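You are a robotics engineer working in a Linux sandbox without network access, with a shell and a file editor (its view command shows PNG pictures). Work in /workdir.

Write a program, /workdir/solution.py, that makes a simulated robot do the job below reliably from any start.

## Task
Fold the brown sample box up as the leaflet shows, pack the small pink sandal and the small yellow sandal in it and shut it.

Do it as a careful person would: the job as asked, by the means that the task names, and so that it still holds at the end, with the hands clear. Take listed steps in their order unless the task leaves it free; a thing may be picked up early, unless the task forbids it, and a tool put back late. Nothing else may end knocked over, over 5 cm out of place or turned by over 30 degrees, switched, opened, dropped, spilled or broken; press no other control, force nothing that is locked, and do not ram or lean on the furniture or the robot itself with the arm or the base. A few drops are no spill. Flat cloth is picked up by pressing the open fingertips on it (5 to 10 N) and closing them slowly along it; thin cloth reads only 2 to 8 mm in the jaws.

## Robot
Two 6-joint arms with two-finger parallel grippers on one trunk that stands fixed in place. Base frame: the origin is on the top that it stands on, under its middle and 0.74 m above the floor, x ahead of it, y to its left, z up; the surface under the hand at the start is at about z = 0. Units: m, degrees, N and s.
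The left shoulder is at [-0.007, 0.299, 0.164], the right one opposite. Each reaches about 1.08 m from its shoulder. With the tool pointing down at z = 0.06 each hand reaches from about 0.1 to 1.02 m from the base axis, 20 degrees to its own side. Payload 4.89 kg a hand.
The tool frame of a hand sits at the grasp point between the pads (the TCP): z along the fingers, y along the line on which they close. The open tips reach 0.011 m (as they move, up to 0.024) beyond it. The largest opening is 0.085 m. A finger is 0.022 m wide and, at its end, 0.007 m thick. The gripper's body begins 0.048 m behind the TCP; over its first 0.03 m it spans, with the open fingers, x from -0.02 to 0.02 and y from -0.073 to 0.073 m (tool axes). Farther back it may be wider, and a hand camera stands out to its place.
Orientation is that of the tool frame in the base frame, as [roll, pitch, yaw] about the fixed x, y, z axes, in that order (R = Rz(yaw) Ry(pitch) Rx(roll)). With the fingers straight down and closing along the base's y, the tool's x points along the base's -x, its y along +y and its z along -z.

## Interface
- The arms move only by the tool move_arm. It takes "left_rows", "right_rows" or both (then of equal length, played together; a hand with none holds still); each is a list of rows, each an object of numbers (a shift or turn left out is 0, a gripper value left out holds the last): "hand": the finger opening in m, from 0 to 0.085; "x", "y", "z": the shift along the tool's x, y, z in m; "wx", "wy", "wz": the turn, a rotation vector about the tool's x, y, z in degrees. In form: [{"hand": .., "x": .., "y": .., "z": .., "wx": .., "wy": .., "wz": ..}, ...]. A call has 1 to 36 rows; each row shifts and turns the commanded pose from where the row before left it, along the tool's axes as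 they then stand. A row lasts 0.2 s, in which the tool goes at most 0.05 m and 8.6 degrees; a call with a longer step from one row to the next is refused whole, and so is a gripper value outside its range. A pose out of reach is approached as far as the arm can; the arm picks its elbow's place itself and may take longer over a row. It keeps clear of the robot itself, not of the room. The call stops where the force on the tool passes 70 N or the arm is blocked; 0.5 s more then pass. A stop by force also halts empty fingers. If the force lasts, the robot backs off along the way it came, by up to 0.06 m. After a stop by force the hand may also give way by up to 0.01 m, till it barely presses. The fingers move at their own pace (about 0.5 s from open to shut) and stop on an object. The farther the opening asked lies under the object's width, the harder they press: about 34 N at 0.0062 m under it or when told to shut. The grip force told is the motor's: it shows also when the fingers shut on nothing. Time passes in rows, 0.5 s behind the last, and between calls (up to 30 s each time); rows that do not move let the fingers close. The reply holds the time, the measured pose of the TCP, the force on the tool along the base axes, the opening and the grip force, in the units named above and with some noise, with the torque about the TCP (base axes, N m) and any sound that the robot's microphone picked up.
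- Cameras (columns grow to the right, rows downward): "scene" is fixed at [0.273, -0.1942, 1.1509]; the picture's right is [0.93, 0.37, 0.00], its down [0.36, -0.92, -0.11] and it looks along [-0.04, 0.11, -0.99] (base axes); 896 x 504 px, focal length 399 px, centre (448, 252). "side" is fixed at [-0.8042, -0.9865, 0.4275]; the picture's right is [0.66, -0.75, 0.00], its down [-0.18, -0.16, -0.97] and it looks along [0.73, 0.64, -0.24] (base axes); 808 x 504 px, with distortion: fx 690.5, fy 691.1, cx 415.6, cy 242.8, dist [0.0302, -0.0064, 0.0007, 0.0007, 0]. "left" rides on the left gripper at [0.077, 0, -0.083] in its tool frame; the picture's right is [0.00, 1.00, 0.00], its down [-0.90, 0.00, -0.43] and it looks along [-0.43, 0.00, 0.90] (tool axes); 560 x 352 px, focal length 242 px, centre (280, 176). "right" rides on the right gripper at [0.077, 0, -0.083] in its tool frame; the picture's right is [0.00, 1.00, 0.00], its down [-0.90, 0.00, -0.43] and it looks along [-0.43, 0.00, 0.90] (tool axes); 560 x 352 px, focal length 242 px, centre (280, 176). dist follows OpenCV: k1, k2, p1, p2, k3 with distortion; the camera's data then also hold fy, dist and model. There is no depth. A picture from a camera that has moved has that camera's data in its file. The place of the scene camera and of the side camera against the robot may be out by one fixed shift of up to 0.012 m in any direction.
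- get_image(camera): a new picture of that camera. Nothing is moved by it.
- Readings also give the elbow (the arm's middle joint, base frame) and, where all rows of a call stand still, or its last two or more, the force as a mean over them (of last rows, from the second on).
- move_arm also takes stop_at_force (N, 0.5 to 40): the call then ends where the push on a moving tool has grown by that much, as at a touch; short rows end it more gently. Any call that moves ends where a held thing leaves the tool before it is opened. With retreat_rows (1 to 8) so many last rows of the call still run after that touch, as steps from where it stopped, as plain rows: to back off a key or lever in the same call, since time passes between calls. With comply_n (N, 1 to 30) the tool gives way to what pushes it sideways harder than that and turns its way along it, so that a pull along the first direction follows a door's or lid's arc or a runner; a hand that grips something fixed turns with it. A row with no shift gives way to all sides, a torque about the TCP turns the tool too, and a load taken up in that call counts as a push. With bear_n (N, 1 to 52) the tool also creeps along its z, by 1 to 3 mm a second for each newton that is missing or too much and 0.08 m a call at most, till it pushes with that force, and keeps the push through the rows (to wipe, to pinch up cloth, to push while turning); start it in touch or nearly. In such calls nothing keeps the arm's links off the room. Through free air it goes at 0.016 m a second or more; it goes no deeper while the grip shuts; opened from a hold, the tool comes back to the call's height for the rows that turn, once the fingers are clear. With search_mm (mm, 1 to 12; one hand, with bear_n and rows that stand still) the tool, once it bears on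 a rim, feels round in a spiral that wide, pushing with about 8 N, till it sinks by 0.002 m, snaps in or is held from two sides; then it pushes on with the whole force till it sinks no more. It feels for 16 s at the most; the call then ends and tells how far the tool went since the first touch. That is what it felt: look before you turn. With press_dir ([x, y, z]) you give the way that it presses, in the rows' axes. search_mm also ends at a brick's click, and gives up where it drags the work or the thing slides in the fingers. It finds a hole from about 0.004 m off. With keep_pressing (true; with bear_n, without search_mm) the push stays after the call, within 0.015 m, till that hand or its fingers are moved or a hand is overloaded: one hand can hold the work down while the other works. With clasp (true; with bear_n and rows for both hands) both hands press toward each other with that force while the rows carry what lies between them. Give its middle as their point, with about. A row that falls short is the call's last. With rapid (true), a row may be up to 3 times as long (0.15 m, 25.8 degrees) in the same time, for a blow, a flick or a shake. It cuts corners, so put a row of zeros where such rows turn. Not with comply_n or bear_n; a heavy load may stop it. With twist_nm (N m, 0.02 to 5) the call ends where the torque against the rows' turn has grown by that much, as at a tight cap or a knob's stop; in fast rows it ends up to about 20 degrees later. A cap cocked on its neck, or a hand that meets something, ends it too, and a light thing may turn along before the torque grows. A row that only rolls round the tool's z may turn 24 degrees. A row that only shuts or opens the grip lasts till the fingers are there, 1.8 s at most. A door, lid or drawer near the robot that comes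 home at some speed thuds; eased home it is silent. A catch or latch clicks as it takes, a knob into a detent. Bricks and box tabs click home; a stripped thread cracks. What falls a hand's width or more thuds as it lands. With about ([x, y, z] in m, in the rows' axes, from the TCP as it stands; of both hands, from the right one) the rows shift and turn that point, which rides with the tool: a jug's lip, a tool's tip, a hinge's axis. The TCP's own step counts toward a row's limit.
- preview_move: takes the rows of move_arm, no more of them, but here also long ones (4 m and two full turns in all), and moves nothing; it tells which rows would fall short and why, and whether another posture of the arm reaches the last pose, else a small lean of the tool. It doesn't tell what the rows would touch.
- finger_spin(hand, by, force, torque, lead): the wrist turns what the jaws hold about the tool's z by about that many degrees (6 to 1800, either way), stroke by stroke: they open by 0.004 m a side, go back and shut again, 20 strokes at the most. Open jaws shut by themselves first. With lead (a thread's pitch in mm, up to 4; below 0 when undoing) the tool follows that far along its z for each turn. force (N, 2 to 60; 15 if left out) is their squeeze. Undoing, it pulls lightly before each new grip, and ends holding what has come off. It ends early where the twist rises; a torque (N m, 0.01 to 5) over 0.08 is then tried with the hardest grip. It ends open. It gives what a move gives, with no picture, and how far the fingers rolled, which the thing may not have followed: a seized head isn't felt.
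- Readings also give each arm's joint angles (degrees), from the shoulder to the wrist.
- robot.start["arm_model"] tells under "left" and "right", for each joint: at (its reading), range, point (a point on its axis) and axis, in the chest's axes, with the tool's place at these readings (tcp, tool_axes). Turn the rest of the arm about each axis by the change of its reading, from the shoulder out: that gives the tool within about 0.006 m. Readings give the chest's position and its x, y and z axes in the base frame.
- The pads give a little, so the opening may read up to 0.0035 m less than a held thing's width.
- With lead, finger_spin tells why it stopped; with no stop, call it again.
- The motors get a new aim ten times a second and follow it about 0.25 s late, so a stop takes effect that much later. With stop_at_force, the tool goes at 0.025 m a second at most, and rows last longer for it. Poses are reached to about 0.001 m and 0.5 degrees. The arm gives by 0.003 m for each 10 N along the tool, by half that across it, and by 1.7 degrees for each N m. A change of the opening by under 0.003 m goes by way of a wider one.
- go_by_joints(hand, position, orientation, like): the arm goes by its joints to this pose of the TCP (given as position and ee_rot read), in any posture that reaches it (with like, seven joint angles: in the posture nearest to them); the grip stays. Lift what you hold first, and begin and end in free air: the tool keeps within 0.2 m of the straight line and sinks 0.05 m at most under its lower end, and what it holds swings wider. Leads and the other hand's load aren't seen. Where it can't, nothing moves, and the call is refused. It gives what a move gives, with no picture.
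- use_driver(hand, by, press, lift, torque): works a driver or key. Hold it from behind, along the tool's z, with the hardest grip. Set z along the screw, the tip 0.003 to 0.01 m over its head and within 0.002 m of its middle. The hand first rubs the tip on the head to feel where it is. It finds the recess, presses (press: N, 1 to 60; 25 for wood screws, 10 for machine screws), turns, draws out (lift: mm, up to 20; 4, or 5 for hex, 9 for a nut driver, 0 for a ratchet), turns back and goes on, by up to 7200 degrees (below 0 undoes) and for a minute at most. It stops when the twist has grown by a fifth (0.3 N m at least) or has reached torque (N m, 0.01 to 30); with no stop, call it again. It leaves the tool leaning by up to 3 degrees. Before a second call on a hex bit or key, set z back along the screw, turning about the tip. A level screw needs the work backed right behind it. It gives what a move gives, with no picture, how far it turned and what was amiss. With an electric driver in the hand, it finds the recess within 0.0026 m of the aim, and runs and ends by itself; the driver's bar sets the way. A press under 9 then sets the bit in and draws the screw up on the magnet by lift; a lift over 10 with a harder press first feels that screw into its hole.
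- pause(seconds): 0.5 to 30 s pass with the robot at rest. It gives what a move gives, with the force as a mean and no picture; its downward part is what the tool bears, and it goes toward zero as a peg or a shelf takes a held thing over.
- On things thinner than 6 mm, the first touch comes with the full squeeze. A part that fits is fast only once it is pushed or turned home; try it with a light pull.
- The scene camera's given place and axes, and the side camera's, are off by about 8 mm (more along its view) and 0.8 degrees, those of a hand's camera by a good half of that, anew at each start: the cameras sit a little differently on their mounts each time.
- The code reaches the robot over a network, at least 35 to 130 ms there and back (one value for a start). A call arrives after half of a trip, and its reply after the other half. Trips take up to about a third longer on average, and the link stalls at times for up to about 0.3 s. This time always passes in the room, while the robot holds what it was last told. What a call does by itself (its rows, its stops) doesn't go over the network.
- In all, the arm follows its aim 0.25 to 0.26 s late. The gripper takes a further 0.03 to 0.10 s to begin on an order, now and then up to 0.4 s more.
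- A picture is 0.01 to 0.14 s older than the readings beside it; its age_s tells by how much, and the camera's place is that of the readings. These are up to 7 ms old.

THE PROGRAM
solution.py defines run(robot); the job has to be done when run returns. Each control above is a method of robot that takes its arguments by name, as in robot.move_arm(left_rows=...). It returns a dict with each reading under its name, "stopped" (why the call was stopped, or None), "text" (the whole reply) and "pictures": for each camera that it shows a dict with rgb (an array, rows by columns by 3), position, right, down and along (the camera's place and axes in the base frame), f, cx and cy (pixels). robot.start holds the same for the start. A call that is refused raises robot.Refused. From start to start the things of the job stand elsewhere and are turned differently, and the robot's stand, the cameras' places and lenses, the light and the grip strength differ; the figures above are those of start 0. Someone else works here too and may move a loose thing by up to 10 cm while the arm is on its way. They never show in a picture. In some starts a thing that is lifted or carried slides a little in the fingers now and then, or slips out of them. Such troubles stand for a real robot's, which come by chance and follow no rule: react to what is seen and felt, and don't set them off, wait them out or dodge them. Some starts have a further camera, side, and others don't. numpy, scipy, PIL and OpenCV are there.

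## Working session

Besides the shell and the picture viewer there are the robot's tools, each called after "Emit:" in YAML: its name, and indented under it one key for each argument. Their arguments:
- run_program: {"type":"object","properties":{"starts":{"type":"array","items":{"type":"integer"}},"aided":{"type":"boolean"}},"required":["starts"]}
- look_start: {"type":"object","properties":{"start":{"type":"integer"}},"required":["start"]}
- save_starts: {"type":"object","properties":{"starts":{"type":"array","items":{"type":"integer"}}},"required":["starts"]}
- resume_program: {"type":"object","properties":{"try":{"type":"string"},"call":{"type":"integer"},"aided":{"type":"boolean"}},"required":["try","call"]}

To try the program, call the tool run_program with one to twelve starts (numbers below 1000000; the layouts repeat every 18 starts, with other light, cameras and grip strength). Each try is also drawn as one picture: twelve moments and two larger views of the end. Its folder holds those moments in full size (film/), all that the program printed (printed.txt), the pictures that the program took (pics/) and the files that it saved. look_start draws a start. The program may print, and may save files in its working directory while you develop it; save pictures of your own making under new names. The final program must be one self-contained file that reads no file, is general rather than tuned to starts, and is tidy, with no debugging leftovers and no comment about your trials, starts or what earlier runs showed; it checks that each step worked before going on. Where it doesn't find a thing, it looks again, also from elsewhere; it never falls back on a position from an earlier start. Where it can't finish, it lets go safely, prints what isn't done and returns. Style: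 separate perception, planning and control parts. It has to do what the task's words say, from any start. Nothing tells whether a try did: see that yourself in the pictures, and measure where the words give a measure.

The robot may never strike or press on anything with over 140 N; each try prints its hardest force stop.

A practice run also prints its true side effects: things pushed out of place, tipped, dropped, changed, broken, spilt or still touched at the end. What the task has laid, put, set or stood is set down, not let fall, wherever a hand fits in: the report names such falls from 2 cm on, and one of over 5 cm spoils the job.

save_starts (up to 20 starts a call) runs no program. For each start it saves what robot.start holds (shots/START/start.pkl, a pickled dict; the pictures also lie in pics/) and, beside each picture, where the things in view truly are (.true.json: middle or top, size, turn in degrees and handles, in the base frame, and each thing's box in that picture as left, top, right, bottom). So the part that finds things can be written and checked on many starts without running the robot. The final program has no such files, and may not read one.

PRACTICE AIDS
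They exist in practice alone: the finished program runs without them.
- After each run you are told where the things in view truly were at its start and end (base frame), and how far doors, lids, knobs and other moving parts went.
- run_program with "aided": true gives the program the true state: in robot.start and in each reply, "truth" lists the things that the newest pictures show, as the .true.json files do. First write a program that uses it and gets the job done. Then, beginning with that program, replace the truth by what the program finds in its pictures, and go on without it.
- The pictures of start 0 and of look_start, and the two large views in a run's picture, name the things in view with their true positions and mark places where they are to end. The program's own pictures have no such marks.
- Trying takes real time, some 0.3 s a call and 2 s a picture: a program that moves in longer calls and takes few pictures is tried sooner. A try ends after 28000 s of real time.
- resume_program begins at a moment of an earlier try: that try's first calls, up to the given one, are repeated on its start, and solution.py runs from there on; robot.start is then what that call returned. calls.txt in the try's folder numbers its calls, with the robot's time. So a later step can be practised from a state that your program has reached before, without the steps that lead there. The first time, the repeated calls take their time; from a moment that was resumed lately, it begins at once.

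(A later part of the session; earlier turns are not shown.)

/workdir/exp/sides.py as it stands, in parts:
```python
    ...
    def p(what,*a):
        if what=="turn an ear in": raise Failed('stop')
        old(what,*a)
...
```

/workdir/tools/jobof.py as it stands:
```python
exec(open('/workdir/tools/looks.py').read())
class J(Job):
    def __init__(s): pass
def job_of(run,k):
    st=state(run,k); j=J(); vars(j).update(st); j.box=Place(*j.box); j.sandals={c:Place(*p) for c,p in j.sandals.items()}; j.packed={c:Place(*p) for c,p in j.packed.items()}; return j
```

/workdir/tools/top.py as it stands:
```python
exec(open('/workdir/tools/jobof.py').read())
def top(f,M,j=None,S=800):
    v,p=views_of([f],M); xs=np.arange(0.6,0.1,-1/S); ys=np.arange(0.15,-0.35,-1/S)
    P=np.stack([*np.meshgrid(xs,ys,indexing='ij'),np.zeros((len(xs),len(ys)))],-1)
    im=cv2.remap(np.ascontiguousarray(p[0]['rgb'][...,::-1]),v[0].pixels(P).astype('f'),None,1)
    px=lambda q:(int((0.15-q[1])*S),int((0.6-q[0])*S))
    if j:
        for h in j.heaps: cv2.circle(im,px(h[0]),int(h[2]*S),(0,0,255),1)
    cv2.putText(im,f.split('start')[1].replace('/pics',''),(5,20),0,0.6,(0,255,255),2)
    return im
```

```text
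start 60: the program ran to its end; ended at 230 s after 143 calls; force stops 0; side effects: work shirt was pushed out of place; picture: runs/099_start60/film.png
truly, at the start (base frame, m): brown sample box middle [0.142, -0.188, 0.002], turned -92.0 degrees; small pink sandal middle [0.073, 0.209, 0.015], turned -63.0 degrees; brown sample box inside top [0.144, -0.188, 0.003], turned -92.0 degrees; small yellow sandal middle [0.262, 0.076, 0.015], turned -1.0 degrees; grey t-shirt middle [0.43, -0.019, 0.048]; jewel stud middle [0.438, 0.234, 0.022], turned 0.0 degrees; box leaflet middle [0.627, -0.326, 0.133], turned -95.0 degrees; folded teal t-shirt middle [0.467, -0.724, 0.029], turned -89.0 degrees; low glitter strap middle [0.524, 0.302, 0.025], turned 0.0 degrees; tall silver strap middle [0.47, 0.302, 0.034], turned 0.0 degrees; brown sample box left lid wing middle [0.376, -0.075, 0.003], turned to 0.0 degrees (shut 90.0, open 0.0); folded teal t-shirt middle [0.484, -0.719, 0.009], turned -91.0 degrees; brown sample box lid flap middle [0.474, -0.198, 0.005], turned to -0.0 degrees (shut 90.0, open 0.0); brown sample box right lid wing middle [0.368, -0.315, 0.003], turned to -0.0 degrees (shut 90.0, open 0.0); padded heel pin middle [0.498, 0.386, 0.033], turned 0.0 degrees; bent shank middle [0.257, 0.212, 0.035], turned 0.0 degrees
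truly, at the end (base frame, m): brown sample box middle [0.204, -0.134, 0.002], turned -152.0 degrees; small pink sandal middle [0.073, 0.209, 0.015], turned -63.0 degrees; brown sample box inside top [0.205, -0.135, 0.003], turned -152.0 degrees; small yellow sandal middle [0.06, 0.12, 0.015], turned 180.0 degrees; brown sample box left front ear middle [0.261, 0.018, 0.029], turned to -38.8 degrees (shut 90.0, open 0.0); brown sample box right front ear middle [0.047, -0.098, 0.029], turned to -39.2 degrees (shut 90.0, open 0.0); brown sample box left side middle [0.295, -0.085, 0.031], turned to 86.2 degrees (shut 90.0, open 0.0); brown sample box right side middle [0.113, -0.183, 0.031], turned to 86.3 degrees (shut 90.0, open 0.0); brown sample box front wall middle [0.15, -0.032, 0.002], turned to 0.1 degrees (shut 90.0, open 0.0); brown sample box wall top middle [0.134, -0.003, 0.002], turned to 0.0 degrees (shut 90.0, open 0.0); brown sample box inner wall middle [0.119, 0.025, 0.002], turned to 0.0 degrees (shut 90.0, open 0.0); grey t-shirt middle [0.402, -0.081, 0.035]; brown sample box right back ear middle [0.147, -0.285, 0.029], turned to -39.2 degrees (shut 90.0, open 0.0); brown sample box left back ear middle [0.361, -0.172, 0.029], turned to -32.8 degrees (shut 90.0, open 0.0); bent shank middle [0.257, 0.212, 0.035], turned 0.0 degrees; brown sample box back wall middle [0.259, -0.236, 0.002], turned to 0.0 degrees (shut 90.0, open 0.0)
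truly, parts that move: brown sample box left lid wing turns from 90 (shut) to 0 (open) degrees: 0 at the start, 0 to 1.3 on the way, 1.3 at the end; brown sample box lid flap turns from 90 (shut) to 0 (open) degrees: -0 at the start, -0 to -0 on the way, -0 at the end; brown sample box right lid wing turns from 90 (shut) to 0 (open) degrees: -0 at the start, -0 to -0 on the way, -0 at the end; brown sample box front wall turns from 90 (shut) to 0 (open) degrees: -0 at the start, -0 to 0.1 on the way, 0.1 at the end; brown sample box left side turns from 90 (shut) to 0 (open) degrees: -0 at the start, -0 to 161.7 on the way, 86.2 at the end; brown sample box back wall turns from 90 (shut) to 0 (open) degrees: 0.5 at the start, 0 to 0.8 on the way, 0 at the end; brown sample box wall top turns from 90 (shut) to 0 (open) degrees: 0 at the start, 0 to 0 on the way, 0 at the end; brown sample box left front ear turns from 90 (shut) to 0 (open) degrees: -0 at the start, -78.8 to -0 on the way, -38.8 at the end
Trouble with the step 'fold the left side up': the right hand was stopped (out of reach)

start 78: the program ran to its end; ended at 421 s after 224 calls; force stops 1, the hardest at 70 N; side effects: work shirt was pushed out of place; picture: runs/099_start78/film.png
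truly, at the start (base frame, m): brown sample box middle [0.142, -0.188, 0.002], turned -92.0 degrees; small pink sandal middle [0.073, 0.209, 0.015], turned -63.0 degrees; brown sample box inside top [0.144, -0.188, 0.003], turned -92.0 degrees; small yellow sandal middle [0.262, 0.076, 0.015], turned -1.0 degrees; box leaflet middle [0.627, -0.326, 0.133], turned -95.0 degrees; brown sample box right lid wing middle [0.368, -0.315, 0.003], turned to -0.0 degrees (shut 90.0, open 0.0); grey t-shirt middle [0.43, -0.019, 0.048]; low glitter strap middle [0.524, 0.302, 0.025], turned 0.0 degrees; brown sample box lid flap middle [0.474, -0.198, 0.005], turned to -0.0 degrees (shut 90.0, open 0.0); brown sample box right back ear middle [0.25, -0.322, 0.002], turned to 0.0 degrees (shut 90.0, open 0.0); jewel stud middle [0.438, 0.234, 0.022], turned 0.0 degrees; brown sample box lid middle [0.368, -0.195, 0.003], turned to 0.3 degrees (shut 90.0, open 0.0); tall silver strap middle [0.47, 0.302, 0.034], turned 0.0 degrees; brown sample box left lid wing middle [0.376, -0.075, 0.003], turned to 0.0 degrees (shut 90.0, open 0.0); brown sample box back wall middle [0.258, -0.191, 0.002], turned to 0.5 degrees (shut 90.0, open 0.0); padded heel pin middle [0.498, 0.386, 0.033], turned 0.0 degrees
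truly, at the end (base frame, m): brown sample box middle [0.124, -0.348, 0.002], turned -83.0 degrees; small pink sandal middle [0.073, 0.209, 0.015], turned -63.0 degrees; brown sample box inside top [0.126, -0.348, 0.003], turned -83.0 degrees; small yellow sandal middle [0.059, 0.119, 0.015], turned -179.0 degrees; right footbed middle [0.311, 0.294, 0.033], turned 0.0 degrees; bent shank middle [0.257, 0.212, 0.035], turned 0.0 degrees; right slotted sole middle [0.311, 0.405, 0.033], turned 0.0 degrees; tall silver strap middle [0.47, 0.302, 0.034], turned 0.0 degrees; brown sample box back wall middle [0.239, -0.335, 0.002], turned to 0.2 degrees (shut 90.0, open 0.0); jewel stud middle [0.438, 0.234, 0.022], turned 0.0 degrees; padded heel pin middle [0.498, 0.386, 0.033], turned 0.0 degrees; brown sample box right back ear middle [0.251, -0.465, 0.002], turned to 0.3 degrees (shut 90.0, open 0.0); brown sample box lid middle [0.349, -0.322, 0.002], turned to 0.1 degrees (shut 90.0, open 0.0); brown sample box left back ear middle [0.221, -0.205, 0.003], turned to 0.1 degrees (shut 90.0, open 0.0); brown sample box right side middle [0.139, -0.478, 0.002], turned to 0.4 degrees (shut 90.0, open 0.0); low glitter strap middle [0.524, 0.302, 0.025], turned 0.0 degrees
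truly, parts that move: brown sample box right lid wing turns from 90 (shut) to 0 (open) degrees: -0 at the start, -0 to 0.5 on the way, 0.5 at the end; brown sample box lid flap turns from 90 (shut) to 0 (open) degrees: -0 at the start, -0 to 0.1 on the way, 0 at the end; brown sample box right back ear turns from 90 (shut) to 0 (open) degrees: 0 at the start, 0 to 0.3 on the way, 0.3 at the end; brown sample box lid turns from 90 (shut) to 0 (open) degrees: 0.3 at the start, -0.2 to 0.5 on the way, 0.1 at the end; brown sample box left lid wing turns from 90 (shut) to 0 (open) degrees: 0 at the start, 0 to 1.9 on the way, 1.5 at the end; brown sample box back wall turns from 90 (shut) to 0 (open) degrees: 0.5 at the start, -0 to 0.9 on the way, 0.2 at the end; brown sample box front wall turns from 90 (shut) to 0 (open) degrees: -0 at the start, -0 to 0.2 on the way, 0 at the end; brown sample box left side turns from 90 (shut) to 0 (open) degrees: -0 at the start, -0 to 3.4 on the way, 2.9 at the end
Trouble with the step 'fold the left side up': the fingertips don't catch the panel's edge
Trouble with the step 'fold the left side up': the fingertips don't catch the panel's edge
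Trouble with the step 'fold the left side up': no room to work on the box
Trouble with the step 'fold the left side up': no room to work on the box
Trouble with the step 'fold the left side up': no room to work on the box
Trouble with the step 'fold the left side up': no room to work on the box
Trouble with the step 'fold the left side up': no room to work on the box
Trouble with the step 'fold the left side up': no room to work on the box

start 96: the program ran to its end; ended at 203 s after 122 calls; force stops 0; side effects: work shirt was pushed out of place; picture: runs/099_start96/film.png
truly, at the start (base frame, m): brown sample box middle [0.142, -0.188, 0.002], turned -92.0 degrees; small pink sandal middle [0.073, 0.209, 0.015], turned -63.0 degrees; brown sample box inside top [0.144, -0.188, 0.003], turned -92.0 degrees; small yellow sandal middle [0.262, 0.076, 0.015], turned -1.0 degrees; box leaflet middle [0.627, -0.326, 0.133], turned -95.0 degrees; grey t-shirt middle [0.43, -0.019, 0.048]; brown sample box right lid wing middle [0.368, -0.315, 0.003], turned to -0.0 degrees (shut 90.0, open 0.0); brown sample box lid flap middle [0.474, -0.198, 0.005], turned to -0.0 degrees (shut 90.0, open 0.0); brown sample box lid middle [0.368, -0.195, 0.003], turned to 0.3 degrees (shut 90.0, open 0.0); brown sample box left lid wing middle [0.376, -0.075, 0.003], turned to 0.0 degrees (shut 90.0, open 0.0); jewel stud middle [0.438, 0.234, 0.022], turned 0.0 degrees; brown sample box right back ear middle [0.25, -0.322, 0.002], turned to 0.0 degrees (shut 90.0, open 0.0); low glitter strap middle [0.524, 0.302, 0.025], turned 0.0 degrees; tall silver strap middle [0.47, 0.302, 0.034], turned 0.0 degrees; brown sample box back wall middle [0.258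, -0.191, 0.002], turned to 0.5 degrees (shut 90.0, open 0.0); folded teal t-shirt middle [0.467, -0.724, 0.029], turned -89.0 degrees
truly, at the end (base frame, m): brown sample box middle [0.203, -0.134, 0.002], turned -151.0 degrees; small pink sandal middle [0.073, 0.209, 0.015], turned -63.0 degrees; brown sample box inside top [0.204, -0.136, 0.003], turned -151.0 degrees; small yellow sandal middle [0.06, 0.12, 0.015], turned 180.0 degrees; brown sample box left front ear middle [0.258, 0.018, 0.029], turned to -38.6 degrees (shut 90.0, open 0.0); brown sample box right front ear middle [0.045, -0.101, 0.03], turned to -39.8 degrees (shut 90.0, open 0.0); brown sample box left side middle [0.293, -0.084, 0.031], turned to 86.7 degrees (shut 90.0, open 0.0); brown sample box right side middle [0.113, -0.185, 0.031], turned to 87.1 degrees (shut 90.0, open 0.0); brown sample box front wall middle [0.147, -0.033, 0.002], turned to 0.1 degrees (shut 90.0, open 0.0); brown sample box wall top middle [0.131, -0.005, 0.002], turned to 0.0 degrees (shut 90.0, open 0.0); brown sample box inner wall middle [0.116, 0.023, 0.002], turned to 0.0 degrees (shut 90.0, open 0.0); brown sample box right back ear middle [0.149, -0.286, 0.03], turned to -39.8 degrees (shut 90.0, open 0.0); brown sample box left back ear middle [0.36, -0.17, 0.03], turned to -33.9 degrees (shut 90.0, open 0.0); grey t-shirt middle [0.425, -0.095, 0.035]; bent shank middle [0.257, 0.212, 0.035], turned 0.0 degrees; brown sample box back wall middle [0.26, -0.236, 0.002], turned to 0.2 degrees (shut 90.0, open 0.0)
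truly, parts that move: brown sample box right lid wing turns from 90 (shut) to 0 (open) degrees: -0 at the start, -0 to -0 on the way, -0 at the end; brown sample box lid flap turns from 90 (shut) to 0 (open) degrees: -0 at the start, -0 to -0 on the way, -0 at the end; brown sample box lid turns from 90 (shut) to 0 (open) degrees: 0.3 at the start, 0.2 to 0.4 on the way, 0.3 at the end; brown sample box left lid wing turns from 90 (shut) to 0 (open) degrees: 0 at the start, 0 to 1 on the way, 1 at the end; brown sample box right back ear turns from 90 (shut) to 0 (open) degrees: 0 at the start, -78.9 to 0.2 on the way, -39.8 at the end; brown sample box back wall turns from 90 (shut) to 0 (open) degrees: 0.5 at the start, 0.1 to 0.8 on the way, 0.2 at the end; brown sample box front wall turns from 90 (shut) to 0 (open) degrees: -0 at the start, -0 to 0.4 on the way, 0.1 at the end; brown sample box left side turns from 90 (shut) to 0 (open) degrees: -0 at the start, -0 to 161.6 on the way, 86.7 at the end

start 114: the program ran to its end; ended at 244 s after 150 calls; force stops 0; side effects: work shirt was pushed out of place; picture: runs/099_start114/film.png
truly, at the start (base frame, m): brown sample box middle [0.142, -0.188, 0.002], turned -92.0 degrees; small pink sandal middle [0.073, 0.209, 0.015], turned -63.0 degrees; brown sample box inside top [0.144, -0.188, 0.003], turned -92.0 degrees; small yellow sandal middle [0.262, 0.076, 0.015], turned -1.0 degrees; grey t-shirt middle [0.43, -0.019, 0.048]; brown sample box left lid wing middle [0.376, -0.075, 0.003], turned to 0.0 degrees (shut 90.0, open 0.0); box leaflet middle [0.627, -0.326, 0.133], turned -95.0 degrees; brown sample box lid flap middle [0.474, -0.198, 0.005], turned to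 -0.0 degrees (shut 90.0, open 0.0); brown sample box lid middle [0.368, -0.195, 0.003], turned to 0.3 degrees (shut 90.0, open 0.0); brown sample box right lid wing middle [0.368, -0.315, 0.003], turned to -0.0 degrees (shut 90.0, open 0.0); brown sample box left back ear middle [0.259, -0.061, 0.002], turned to -0.0 degrees (shut 90.0, open 0.0); jewel stud middle [0.438, 0.234, 0.022], turned 0.0 degrees; bent shank middle [0.257, 0.212, 0.035], turned 0.0 degrees; brown sample box back wall middle [0.258, -0.191, 0.002], turned to 0.5 degrees (shut 90.0, open 0.0); brown sample box right back ear middle [0.25, -0.322, 0.002], turned to 0.0 degrees (shut 90.0, open 0.0); tall silver strap middle [0.47, 0.302, 0.034], turned 0.0 degrees
truly, at the end (base frame, m): brown sample box middle [0.198, -0.14, 0.002], turned -151.0 degrees; small pink sandal middle [0.073, 0.209, 0.015], turned -63.0 degrees; brown sample box inside top [0.199, -0.142, 0.003], turned -151.0 degrees; small yellow sandal middle [0.057, 0.119, 0.015], turned 180.0 degrees; brown sample box left front ear middle [0.253, 0.011, 0.03], turned to -39.1 degrees (shut 90.0, open 0.0); brown sample box right front ear middle [0.04, -0.107, 0.029], turned to -39.3 degrees (shut 90.0, open 0.0); brown sample box left side middle [0.288, -0.091, 0.031], turned to 87.8 degrees (shut 90.0, open 0.0); brown sample box right side middle [0.108, -0.19, 0.031], turned to 86.2 degrees (shut 90.0, open 0.0); brown sample box front wall middle [0.142, -0.039, 0.002], turned to 0.1 degrees (shut 90.0, open 0.0); brown sample box wall top middle [0.126, -0.011, 0.002], turned to -0.1 degrees (shut 90.0, open 0.0); brown sample box inner wall middle [0.111, 0.017, 0.002], turned to -0.1 degrees (shut 90.0, open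 0.0); brown sample box right back ear middle [0.143, -0.292, 0.029], turned to -39.3 degrees (shut 90.0, open 0.0); brown sample box left back ear middle [0.354, -0.178, 0.03], turned to -32.0 degrees (shut 90.0, open 0.0); brown sample box back wall middle [0.254, -0.242, 0.002], turned to 0.1 degrees (shut 90.0, open 0.0); bent shank middle [0.257, 0.212, 0.035], turned 0.0 degrees; grey t-shirt middle [0.434, -0.173, 0.038]
truly, parts that move: brown sample box left lid wing turns from 90 (shut) to 0 (open) degrees: 0 at the start, 0 to 0.8 on the way, 0.3 at the end; brown sample box lid flap turns from 90 (shut) to 0 (open) degrees: -0 at the start, -0 to -0 on the way, 0 at the end; brown sample box lid turns from 90 (shut) to 0 (open) degrees: 0.3 at the start, 0.3 to 0.7 on the way, 0.3 at the end; brown sample box right lid wing turns from 90 (shut) to 0 (open) degrees: -0 at the start, -0 to -0 on the way, -0 at the end; brown sample box left back ear turns from 90 (shut) to 0 (open) degrees: -0 at the start, -78.8 to 0.1 on the way, -32 at the end; brown sample box back wall turns from 90 (shut) to 0 (open) degrees: 0.5 at the start, 0 to 0.6 on the way, 0.1 at the end; brown sample box right back ear turns from 90 (shut) to 0 (open) degrees: 0 at the start, -78.9 to 0.4 on the way, -39.3 at the end; brown sample box front wall turns from 90 (shut) to 0 (open) degrees: -0 at the start, -0 to 0.1 on the way, 0.1 at the end
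Trouble with the step 'fold the left side up': no room to work on the box

start 67: the program ran to its end; ended at 224 s after 118 calls; force stops 0; side effects: none; picture: runs/099_start67/film.png
truly, at the start (base frame, m): brown sample box middle [0.231, -0.195, 0.002], turned -179.0 degrees; small pink sandal middle [0.104, 0.17, 0.015], turned -73.0 degrees; brown sample box inside top [0.231, -0.197, 0.004], turned -179.0 degrees; small yellow sandal middle [0.133, 0.05, 0.015], turned 0.0 degrees; grey t-shirt middle [0.43, -0.019, 0.048]; brown sample box left lid wing middle [0.354, -0.424, 0.002], turned to -0.0 degrees (shut 90.0, open 0.0); brown sample box left front ear middle [0.36, -0.081, 0.003], turned to 0.4 degrees (shut 90.0, open 0.0); brown sample box left side middle [0.362, -0.194, 0.002], turned to 0.0 degrees (shut 90.0, open 0.0); box leaflet middle [0.627, -0.297, 0.133], turned -85.0 degrees; folded teal t-shirt middle [0.467, -0.724, 0.029], turned -89.0 degrees; brown sample box left back ear middle [0.363, -0.306, 0.002], turned to 0.2 degrees (shut 90.0, open 0.0); brown sample box lid flap middle [0.235, -0.528, 0.002], turned to -0.0 degrees (shut 90.0, open 0.0); folded teal t-shirt middle [0.484, -0.719, 0.009], turned -91.0 degrees; brown sample box lid middle [0.234, -0.422, 0.002], turned to 0.1 degrees (shut 90.0, open 0.0); brown sample box wall top middle [0.229, -0.047, 0.003], turned to 0.1 degrees (shut 90.0, open 0.0); brown sample box inner wall middle [0.229, -0.015, 0.003], turned to 0.0 degrees (shut 90.0, open 0.0)
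truly, at the end (base frame, m): brown sample box middle [0.204, -0.135, 0.002], turned -151.0 degrees; small pink sandal middle [0.104, 0.17, 0.015], turned -73.0 degrees; brown sample box inside top [0.205, -0.136, 0.003], turned -151.0 degrees; small yellow sandal middle [0.226, 0.14, 0.015], turned -179.0 degrees; brown sample box left front ear middle [0.26, 0.017, 0.029], turned to -38.8 degrees (shut 90.0, open 0.0); brown sample box right front ear middle [0.046, -0.1, 0.029], turned to -39.5 degrees (shut 90.0, open 0.0); brown sample box left side middle [0.295, -0.085, 0.031], turned to 85.6 degrees (shut 90.0, open 0.0); brown sample box right side middle [0.113, -0.184, 0.031], turned to 86.6 degrees (shut 90.0, open 0.0); brown sample box front wall middle [0.148, -0.033, 0.002], turned to 0.1 degrees (shut 90.0, open 0.0); brown sample box wall top middle [0.133, -0.005, 0.002], turned to 0.1 degrees (shut 90.0, open 0.0); brown sample box inner wall middle [0.118, 0.023, 0.002], turned to 0.1 degrees (shut 90.0, open 0.0); brown sample box right back ear middle [0.148, -0.286, 0.029], turned to -39.5 degrees (shut 90.0, open 0.0); grey t-shirt middle [0.429, -0.019, 0.047]; brown sample box left back ear middle [0.362, -0.17, 0.029], turned to -38.8 degrees (shut 90.0, open 0.0); bent shank middle [0.257, 0.212, 0.035], turned 0.0 degrees; brown sample box back wall middle [0.259, -0.237, 0.002], turned to -0.0 degrees (shut 90.0, open 0.0)
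truly, parts that move: brown sample box left lid wing turns from 90 (shut) to 0 (open) degrees: -0 at the start, -0 to 0.2 on the way, 0.2 at the end; brown sample box left front ear turns from 90 (shut) to 0 (open) degrees: 0.4 at the start, -78.8 to 1.8 on the way, -38.8 at the end; brown sample box left side turns from 90 (shut) to 0 (open) degrees: 0 at the start, 0 to 161.7 on the way, 85.6 at the end; brown sample box left back ear turns from 90 (shut) to 0 (open) degrees: 0.2 at the start, -78.8 to 0.2 on the way, -38.8 at the end; brown sample box lid flap turns from 90 (shut) to 0 (open) degrees: -0 at the start, -0 to -0 on the way, -0 at the end; brown sample box lid turns from 90 (shut) to 0 (open) degrees: 0.1 at the start, -0 to 0.1 on the way, -0 at the end; brown sample box wall top turns from 90 (shut) to 0 (open) degrees: 0.1 at the start, 0.1 to 0.1 on the way, 0.1 at the end; brown sample box inner wall turns from 90 (shut) to 0 (open) degrees: 0 at the start, 0 to 0.1 on the way, 0.1 at the end
Trouble with the step 'pull the blank clear': the jaws missed the yellow sandal or lost it

start 59: the program ran to its end; ended at 181 s after 101 calls; force stops 0; side effects: none; picture: runs/099_start59/film.png
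truly, at the start (base frame, m): brown sample box middle [0.233, -0.234, 0.002], turned 167.0 degrees; small pink sandal middle [0.068, 0.202, 0.015], turned -75.0 degrees; brown sample box inside top [0.232, -0.236, 0.003], turned 167.0 degrees; small yellow sandal middle [0.203, 0.069, 0.015], turned -21.0 degrees; grey t-shirt middle [0.429, -0.019, 0.047]; box leaflet middle [0.607, -0.296, 0.133], turned -91.0 degrees; brown sample box left front ear middle [0.385, -0.153, 0.002], turned to -0.0 degrees (shut 90.0, open 0.0); brown sample box inner wall middle [0.272, -0.059, 0.004], turned to 0.7 degrees (shut 90.0, open 0.0); folded teal t-shirt middle [0.467, -0.724, 0.029], turned -89.0 degrees; jewel stud middle [0.438, 0.234, 0.022], turned 0.0 degrees; brown sample box wall top middle [0.265, -0.09, 0.003], turned to 0.8 degrees (shut 90.0, open 0.0); folded teal t-shirt middle [0.484, -0.719, 0.009], turned -91.0 degrees; brown sample box front wall middle [0.258, -0.121, 0.002], turned to 0.9 degrees (shut 90.0, open 0.0); tall silver strap middle [0.47, 0.302, 0.034], turned 0.0 degrees; brown sample box left side middle [0.36, -0.263, 0.002], turned to 0.0 degrees (shut 90.0, open 0.0); low glitter strap middle [0.524, 0.302, 0.025], turned 0.0 degrees
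truly, at the end (base frame, m): brown sample box middle [0.203, -0.137, 0.002], turned -151.0 degrees; small pink sandal middle [0.068, 0.202, 0.015], turned -75.0 degrees; brown sample box inside top [0.204, -0.139, 0.003], turned -151.0 degrees; small yellow sandal middle [0.18, 0.141, 0.015], turned 150.0 degrees; brown sample box left front ear middle [0.258, 0.015, 0.029], turned to -39.1 degrees (shut 90.0, open 0.0); brown sample box right front ear middle [0.045, -0.104, 0.029], turned to -39.5 degrees (shut 90.0, open 0.0); brown sample box left side middle [0.294, -0.087, 0.031], turned to 85.9 degrees (shut 90.0, open 0.0); brown sample box right side middle [0.113, -0.187, 0.031], turned to 86.6 degrees (shut 90.0, open 0.0); brown sample box front wall middle [0.147, -0.036, 0.002], turned to 0.2 degrees (shut 90.0, open 0.0); brown sample box wall top middle [0.131, -0.008, 0.002], turned to 0.7 degrees (shut 90.0, open 0.0); brown sample box inner wall middle [0.116, 0.02, 0.003], turned to 0.7 degrees (shut 90.0, open 0.0); brown sample box right back ear middle [0.148, -0.289, 0.029], turned to -39.5 degrees (shut 90.0, open 0.0); grey t-shirt middle [0.429, -0.019, 0.047]; brown sample box left back ear middle [0.361, -0.171, 0.029], turned to -39.1 degrees (shut 90.0, open 0.0); brown sample box back wall middle [0.259, -0.239, 0.002], turned to -0.0 degrees (shut 90.0, open 0.0); brown sample box right lid wing middle [0.21, -0.396, 0.002], turned to 0.1 degrees (shut 90.0, open 0.0)
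truly, parts that move: brown sample box left front ear turns from 90 (shut) to 0 (open) degrees: -0 at the start, -78.8 to -0 on the way, -39.1 at the end; brown sample box inner wall turns from 90 (shut) to 0 (open) degrees: 0.7 at the start, 0.7 to 0.7 on the way, 0.7 at the end; brown sample box wall top turns from 90 (shut) to 0 (open) degrees: 0.8 at the start, 0.7 to 0.8 on the way, 0.7 at the end; brown sample box front wall turns from 90 (shut) to 0 (open) degrees: 0.9 at the start, 0 to 0.9 on the way, 0.2 at the end; brown sample box left side turns from 90 (shut) to 0 (open) degrees: 0 at the start, 0 to 161.9 on the way, 85.9 at the end; brown sample box left lid wing turns from 90 (shut) to 0 (open) degrees: 0 at the start, 0 to 0.2 on the way, 0.1 at the end; brown sample box left back ear turns from 90 (shut) to 0 (open) degrees: 0.4 at the start, -78.9 to 0.4 on the way, -39.1 at the end; brown sample box back wall turns from 90 (shut) to 0 (open) degrees: 0 at the start, 0 to 0 on the way, -0 at the end

start 56: the program ran to its end; ended at 175 s after 109 calls; force stops 0; side effects: none; picture: runs/099_start56/film.png
truly, at the start (base frame, m): brown sample box middle [0.231, -0.219, 0.002], turned -142.0 degrees; small pink sandal middle [0.132, 0.197, 0.015], turned 99.0 degrees; brown sample box inside top [0.232, -0.221, 0.003], turned -142.0 degrees; small yellow sandal middle [0.154, 0.043, 0.015], turned -4.0 degrees; grey t-shirt middle [0.43, -0.019, 0.047]; brown sample box left side middle [0.334, -0.139, 0.002], turned to 0.0 degrees (shut 90.0, open 0.0); box leaflet middle [0.614, -0.329, 0.133], turned -86.0 degrees; brown sample box left back ear middle [0.403, -0.228, 0.002], turned to 0.0 degrees (shut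 90.0, open 0.0); brown sample box left front ear middle [0.265, -0.05, 0.002], turned to -0.0 degrees (shut 90.0, open 0.0); jewel stud middle [0.438, 0.234, 0.022], turned 0.0 degrees; brown sample box lid flap middle [0.434, -0.482, 0.002], turned to 0.0 degrees (shut 90.0, open 0.0); brown sample box left lid wing middle [0.466, -0.328, 0.002], turned to 0.0 degrees (shut 90.0, open 0.0); bent shank middle [0.257, 0.212, 0.035], turned 0.0 degrees; folded teal t-shirt middle [0.467, -0.724, 0.029], turned -89.0 degrees; tall silver strap middle [0.47, 0.302, 0.034], turned 0.0 degrees; folded teal t-shirt middle [0.484, -0.719, 0.009], turned -91.0 degrees
truly, at the end (base frame, m): brown sample box middle [0.204, -0.135, 0.002], turned -151.0 degrees; small pink sandal middle [0.132, 0.197, 0.015], turned 99.0 degrees; brown sample box inside top [0.205, -0.136, 0.003], turned -151.0 degrees; small yellow sandal middle [0.045, 0.141, 0.015], turned -151.0 degrees; brown sample box left front ear middle [0.259, 0.017, 0.03], turned to -39.6 degrees (shut 90.0, open 0.0); brown sample box right front ear middle [0.046, -0.101, 0.029], turned to -39.4 degrees (shut 90.0, open 0.0); brown sample box front wall middle [0.148, -0.033, 0.002], turned to 0.1 degrees (shut 90.0, open 0.0); brown sample box wall top middle [0.132, -0.005, 0.002], turned to -0.0 degrees (shut 90.0, open 0.0); brown sample box right side middle [0.114, -0.185, 0.031], turned to 86.4 degrees (shut 90.0, open 0.0); brown sample box left side middle [0.294, -0.085, 0.031], turned to 87.0 degrees (shut 90.0, open 0.0); brown sample box inner wall middle [0.117, 0.023, 0.002], turned to 0.0 degrees (shut 90.0, open 0.0); brown sample box right back ear middle [0.148, -0.287, 0.029], turned to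 -39.4 degrees (shut 90.0, open 0.0); bent shank middle [0.257, 0.212, 0.035], turned 0.0 degrees; grey t-shirt middle [0.43, -0.019, 0.047]; brown sample box left back ear middle [0.362, -0.169, 0.03], turned to -39.6 degrees (shut 90.0, open 0.0); brown sample box back wall middle [0.26, -0.236, 0.002], turned to -0.0 degrees (shut 90.0, open 0.0)
truly, parts that move: brown sample box left side turns from 90 (shut) to 0 (open) degrees: 0 at the start, 0 to 162.1 on the way, 87 at the end; brown sample box left back ear turns from 90 (shut) to 0 (open) degrees: 0 at the start, -78.8 to 0.3 on the way, -39.6 at the end; brown sample box left front ear turns from 90 (shut) to 0 (open) degrees: -0 at the start, -78.9 to -0 on the way, -39.6 at the end; brown sample box lid flap turns from 90 (shut) to 0 (open) degrees: 0 at the start, 0 to 0 on the way, 0 at the end; brown sample box left lid wing turns from 90 (shut) to 0 (open) degrees: 0 at the start, 0 to 0 on the way, 0 at the end; brown sample box lid turns from 90 (shut) to 0 (open) degrees: 0 at the start, -0.1 to 0 on the way, -0 at the end; brown sample box front wall turns from 90 (shut) to 0 (open) degrees: -0 at the start, -0 to 0.1 on the way, 0.1 at the end; brown sample box wall top turns from 90 (shut) to 0 (open) degrees: -0 at the start, -0 to -0 on the way, -0 at the end
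```

```bash
cd /workdir && for s in 6 24 42 60 78 96 114; do r=runs/099_start$s; echo $r; grep -E "DRAG|shirt=|CORNERS" $r/log.txt | sed -E "s/'name': 'grey t-shirt', //; s/ (l|r)[a-z]+=[-0-9]+//g" | cut -c1-165 | head -13; done
```

```text
runs/099_start6
 #4 reach l 12 [299 301 300] F [0 0 1] w0.0 [ 142 -188] 88  shirt=430,-20 
DRAG (142,-188,88.1) -> (139,-278,88.1) overlap [ 0.084 -0.   ]
CORNERS {'centre': [0.43, -0.019, 0.048], 'corners': [[0.31, -0.011, 0.013], [0.485, -0.132, 0.001], [0.541, 0.015, 0.002], [0.35, 0.108, 0.018]], 'top_z': 0.145}
DRAG (146,-282,93.9) -> (96,-286,93.9) overlap [ 0.017 -0.   ]
CORNERS {'centre': [0.43, -0.019, 0.048], 'corners': [[0.31, -0.011, 0.013], [0.485, -0.132, 0.001], [0.541, 0.015, 0.002], [0.35, 0.108, 0.018]], 'top_z': 0.145}
DRAG (109,-286,94.6) -> (134,-286,94.6) overlap [0.004 0.013]
CORNERS {'centre': [0.43, -0.019, 0.048], 'corners': [[0.31, -0.011, 0.013], [0.485, -0.132, 0.001], [0.541, 0.015, 0.002], [0.35, 0.108, 0.018]], 'top_z': 0.145}
 #72 reach l 6 [173 -72 117] F [0 0 0] w0.2 [1 1] 0  shirt=414,-40 
 #103 carry l 11 [102  29  53] F [ 1 -1 -1] w3.4 [ 1 -2] 1  shirt=424,-96 SLOW17
END #125 t224 17:03:22 shirt=424,-96
runs/099_start24
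 #4 reach l 11 [300 299 302] F [1 0 0] w0.1 [ 142 -188] 88  shirt=430,-20 
DRAG (142,-187,88.2) -> (139,-277,88.2) overlap [ 0.083 -0.   ]
CORNERS {'centre': [0.43, -0.019, 0.048], 'corners': [[0.31, -0.011, 0.013], [0.485, -0.132, 0.001], [0.541, 0.015, 0.002], [0.35, 0.108, 0.018]], 'top_z': 0.145}
DRAG (146,-290,93.6) -> (106,-292,93.6) overlap [ 0.011 -0.   ]
CORNERS {'centre': [0.43, -0.019, 0.048], 'corners': [[0.31, -0.011, 0.013], [0.485, -0.132, 0.001], [0.541, 0.015, 0.002], [0.35, 0.108, 0.018]], 'top_z': 0.145}
DRAG (111,-293,94.6) -> (136,-293,94.6) overlap [0.    0.008]
CORNERS {'centre': [0.43, -0.019, 0.048], 'corners': [[0.31, -0.011, 0.013], [0.485, -0.132, 0.001], [0.541, 0.015, 0.002], [0.35, 0.108, 0.018]], 'top_z': 0.145}
 #72 reach l 7 [174 -71 116] F [0 0 0] w0.0 [-1  1] 0  shirt=416,-36 
 #90 unpin r 4 [ -19 -110   99] F [1 1 1] w0.0 [-2  0] 0  shirt=416,-38 
 #104 carry l 6 [119  27 122] F [-1  0  0] w70.3 [0 0] 0  shirt=416,-36 
END #125 t220 17:02:38 shirt=416,-36
runs/099_start42
 #4 reach l 12 [299 300 299] F [ 0  0 -1] w0.1 [ 142 -188] 88  shirt=430,-20 
DRAG (142,-187,88.2) -> (139,-277,88.2) overlap [ 0.086 -0.   ]
CORNERS {'centre': [0.43, -0.019, 0.048], 'corners': [[0.31, -0.011, 0.013], [0.485, -0.132, 0.001], [0.541, 0.015, 0.002], [0.35, 0.108, 0.018]], 'top_z': 0.145}
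DRAG (147,-281,93.3) -> (97,-284,93.3) overlap [ 0.015 -0.   ]
CORNERS {'centre': [0.43, -0.019, 0.048], 'corners': [[0.31, -0.011, 0.013], [0.485, -0.132, 0.001], [0.541, 0.015, 0.002], [0.35, 0.108, 0.018]], 'top_z': 0.145}
DRAG (108,-285,94.2) -> (133,-285,94.2) overlap [0.003 0.013]
CORNERS {'centre': [0.43, -0.019, 0.048], 'corners': [[0.31, -0.011, 0.013], [0.485, -0.132, 0.001], [0.541, 0.015, 0.002], [0.35, 0.108, 0.018]], 'top_z': 0.145}
 #72 reach l 7 [174 -68 115] F [0 0 0] w0.0 [-1  0] -1  shirt=420,-36 
 #103 carry l 11 [101  29  52] F [-1  1  6] w3.2 [ 0 -1] 0  shirt=428,-96 SLOW18
END #134 t226 17:03:06 shirt=428,-96
runs/099_start60
 #4 reach l 10 [299 300 302] F [0 0 0] w0.0 [ 142 -188] 88  shirt=430,-20 
DRAG (142,-188,88.1) -> (138,-278,88.1) overlap [0.088 0.003]
CORNERS {'centre': [0.43, -0.019, 0.048], 'corners': [[0.31, -0.011, 0.013], [0.485, -0.132, 0.001], [0.541, 0.015, 0.002], [0.35, 0.108, 0.018]], 'top_z': 0.145}
DRAG (147,-282,95.5) -> (87,-288,95.5) overlap [ 0.028 -0.   ]
CORNERS {'centre': [0.43, -0.019, 0.048], 'corners': [[0.31, -0.011, 0.013], [0.485, -0.132, 0.001], [0.541, 0.015, 0.002], [0.35, 0.108, 0.018]], 'top_z': 0.145}
DRAG (99,-287,95.9) -> (49,-237,95.9) overlap [0.005 0.014]
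CORNERS {'centre': [0.43, -0.019, 0.048], 'corners': [[0.31, -0.011, 0.013], [0.485, -0.132, 0.001], [0.541, 0.015, 0.002], [0.35, 0.108, 0.018]], 'top_z': 0.145}
DRAG (42,-227,90.1) -> (49,-237,95.9) overlap [0.007 0.014]
CORNERS {'centre': [0.43, -0.019, 0.048], 'corners': [[0.31, -0.011, 0.013], [0.485, -0.132, 0.001], [0.541, 0.015, 0.002], [0.35, 0.108, 0.018]], 'top_z': 0.145}
 #84 reach l 7 [174 -72 114] F [ 0 -1  0] w0.0 [-1  1] 1  shirt=388,-40 
 #121 carry r 11 [103 -29  53] F [-1 -2  5] w2.8 [2 1] 0  shirt=400,-82 
 #122 carry r 6 [119 -30 122] F [0 1 0] w70.0 [2 1] 0  shirt=400,-80 
 #138 fold_over r 20 [-56  56  40] F [-20   2  27] w0.0 [ 5 -4] 0  shirt=402,-80 
runs/099_start78
 #4 reach l 12 [299 300 298] F [0 0 0] w0.0 [ 142 -188] 88  shirt=430,-20 
DRAG (142,-188,88.0) -> (139,-278,88.0) overlap [0.081 0.005]
CORNERS {'centre': [0.43, -0.019, 0.048], 'corners': [[0.31, -0.011, 0.013], [0.485, -0.132, 0.001], [0.541, 0.015, 0.002], [0.35, 0.108, 0.018]], 'top_z': 0.145}
DRAG (145,-289,95.4) -> (95,-293,95.4) overlap [ 0.019 -0.   ]
CORNERS {'centre': [0.43, -0.019, 0.048], 'corners': [[0.31, -0.011, 0.013], [0.485, -0.132, 0.001], [0.541, 0.015, 0.002], [0.35, 0.108, 0.018]], 'top_z': 0.145}
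DRAG (95,-296,96.1) -> (120,-346,96.1) overlap [-0. -0.]
 #60 reach l 7 [   1 -176  109] F [0 0 0] w0.0 [1 0] 0  shirt=400,-56 
 #67 drag l 19 [ -79 -210   27] F [ 6  1 14] w0.0 [-53 -23] 0  shirt=400,-66 SLOW33
 #68 drag l 5 [ -28 -187  140] F [-1  1  0] w0.0 [ 0 -2] 0  shirt=400,-64 
CORNERS {'centre': [0.401, -0.065, 0.043], 'corners': [[0.303, -0.082, 0.032], [0.433, -0.195, 0.018], [0.513, -0.039, 0.003], [0.354, 0.096, 0.02]], 'top_z': 0.132}
END #224 t365 17:06:18 shirt=400,-64
runs/099_start96
 #4 reach l 11 [301 301 300] F [-1 -1  0] w0.0 [ 142 -188] 88  shirt=430,-20 
DRAG (143,-188,87.9) -> (140,-278,87.9) overlap [0.082 0.001]
CORNERS {'centre': [0.43, -0.019, 0.048], 'corners': [[0.31, -0.011, 0.013], [0.486, -0.132, 0.001], [0.541, 0.015, 0.002], [0.35, 0.108, 0.018]], 'top_z': 0.145}
DRAG (147,-283,93.0) -> (107,-285,93.0) overlap [ 0.012 -0.   ]
CORNERS {'centre': [0.43, -0.019, 0.048], 'corners': [[0.31, -0.011, 0.013], [0.486, -0.132, 0.001], [0.541, 0.015, 0.002], [0.35, 0.108, 0.018]], 'top_z': 0.145}
DRAG (118,-285,93.7) -> (143,-285,93.7) overlap [0.006 0.013]
CORNERS {'centre': [0.43, -0.019, 0.048], 'corners': [[0.31, -0.011, 0.013], [0.486, -0.132, 0.001], [0.541, 0.015, 0.002], [0.35, 0.108, 0.018]], 'top_z': 0.145}
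 #72 reach l 7 [174 -71 116] F [0 0 0] w0.0 [0 1] 0  shirt=422,-36 
 #101 carry l 11 [102  30  51] F [0 0 0] w3.3 [0 1] 0  shirt=424,-96 SLOW18
END #122 t203 17:02:50 shirt=424,-96
runs/099_start114
 #4 reach l 10 [300 299 299] F [0 0 0] w0.1 [ 142 -188] 88  shirt=430,-20 
DRAG (141,-187,88.1) -> (138,-277,88.1) overlap [0.084 0.005]
CORNERS {'centre': [0.43, -0.019, 0.048], 'corners': [[0.31, -0.011, 0.013], [0.486, -0.132, 0.001], [0.541, 0.015, 0.002], [0.35, 0.108, 0.018]], 'top_z': 0.145}
DRAG (146,-283,95.8) -> (87,-289,95.8) overlap [ 0.025 -0.   ]
CORNERS {'centre': [0.43, -0.019, 0.048], 'corners': [[0.31, -0.011, 0.013], [0.486, -0.132, 0.001], [0.541, 0.015, 0.002], [0.35, 0.108, 0.018]], 'top_z': 0.145}
DRAG (93,-291,96.4) -> (43,-241,96.4) overlap [0.001 0.009]
CORNERS {'centre': [0.43, -0.019, 0.048], 'corners': [[0.31, -0.011, 0.013], [0.486, -0.132, 0.001], [0.541, 0.015, 0.002], [0.35, 0.108, 0.018]], 'top_z': 0.145}
DRAG (39,-235,89.2) -> (89,-260,89.2) overlap [-0.     0.006]
CORNERS {'centre': [0.43, -0.019, 0.048], 'corners': [[0.31, -0.011, 0.013], [0.486, -0.132, 0.001], [0.541, 0.015, 0.002], [0.35, 0.108, 0.018]], 'top_z': 0.145}
DRAG (82,-270,93.9) -> (89,-260,89.2) overlap [0.007 0.006]
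 #95 drag l 5 [ 60 -68 141] F [0 1 0] w0.3 [-1  1] 5  shirt=384,-60 
CORNERS {'centre': [0.384, -0.06, 0.045], 'corners': [[0.275, -0.002, 0.014], [0.355, -0.174, 0.026], [0.498, -0.069, 0.003], [0.358, 0.091, 0.019]], 'top_z': 0.142}
 #128 carry r 11 [101 -30  52] F [0 0 0] w2.7 [-1 -2] 0  shirt=434,-176 SLOW17
```

```bash
cd /workdir && cat tools/mont.py; ls runs/099_start6/pics | grep png | tr '\n' ' '; cat > /tmp/t.py <<'E'
exec(open('/workdir/tools/top.py').read())
ims=[]
for s in (6,24,42,96):
    run=f'099_start{s}'; j=job_of(run,-1)
    fs=sorted(glob.glob(f'/workdir/runs/{run}/pics/*scene.png'))
    ims.append(np.vstack([top(fs[-4],j.mounts),top(fs[-2],j.mounts)]))
cv2.imwrite('/workdir/v/p.png',np.hstack(ims))
E
python3 /tmp/t.py
```

```text
import cv2,numpy as np,glob,sys
run=sys.argv[1]; cols=int(sys.argv[2]); ims=[]
for n in sys.argv[3:]:
    f=glob.glob('runs/%s/pics/%03d_*.png'%(run,int(n)))[0]
    im=cv2.imread(f)
    im=cv2.resize(im[40:392,170:730],(560,352)) if 'scene' in f else im
    cv2.putText(im,f.split('/')[-1][:-4],(5,20),0,0.7,(0,0,255),2); ims.append(im)
while len(ims)%cols: ims.append(ims[0]*0)
cv2.imwrite('v/p.png',np.vstack([np.hstack(ims[i:i+cols]) for i in range(0,len(ims),cols)]))
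000_left.png 000_right.png 000_scene.png 000_side.png 001_scene.png 002_left.png 003_right.png 007_right.png 009_right.png 012_right.png 013_scene.png 019_left.png 021_left.png 024_left.png 025_scene.png 027_left.png 028_scene.png 031_left.png 044_left.png 046_scene.png 047_left.png 048_right.png 055_scene.png 056_left.png 057_right.png 059_scene.png 060_left.png 061_right.png 068_scene.png 069_left.png 070_right.png 073_scene.png 074_left.png 075_right.png 082_scene.png 083_left.png 084_right.png 089_scene.png 090_left.png 091_right.png 108_scene.png 109_left.png 110_right.png 117_scene.png 118_left.png 119_right.png 127_scene.png 128_left.png 129_right.png 145_scene.png 146_left.png 147_right.png 
```

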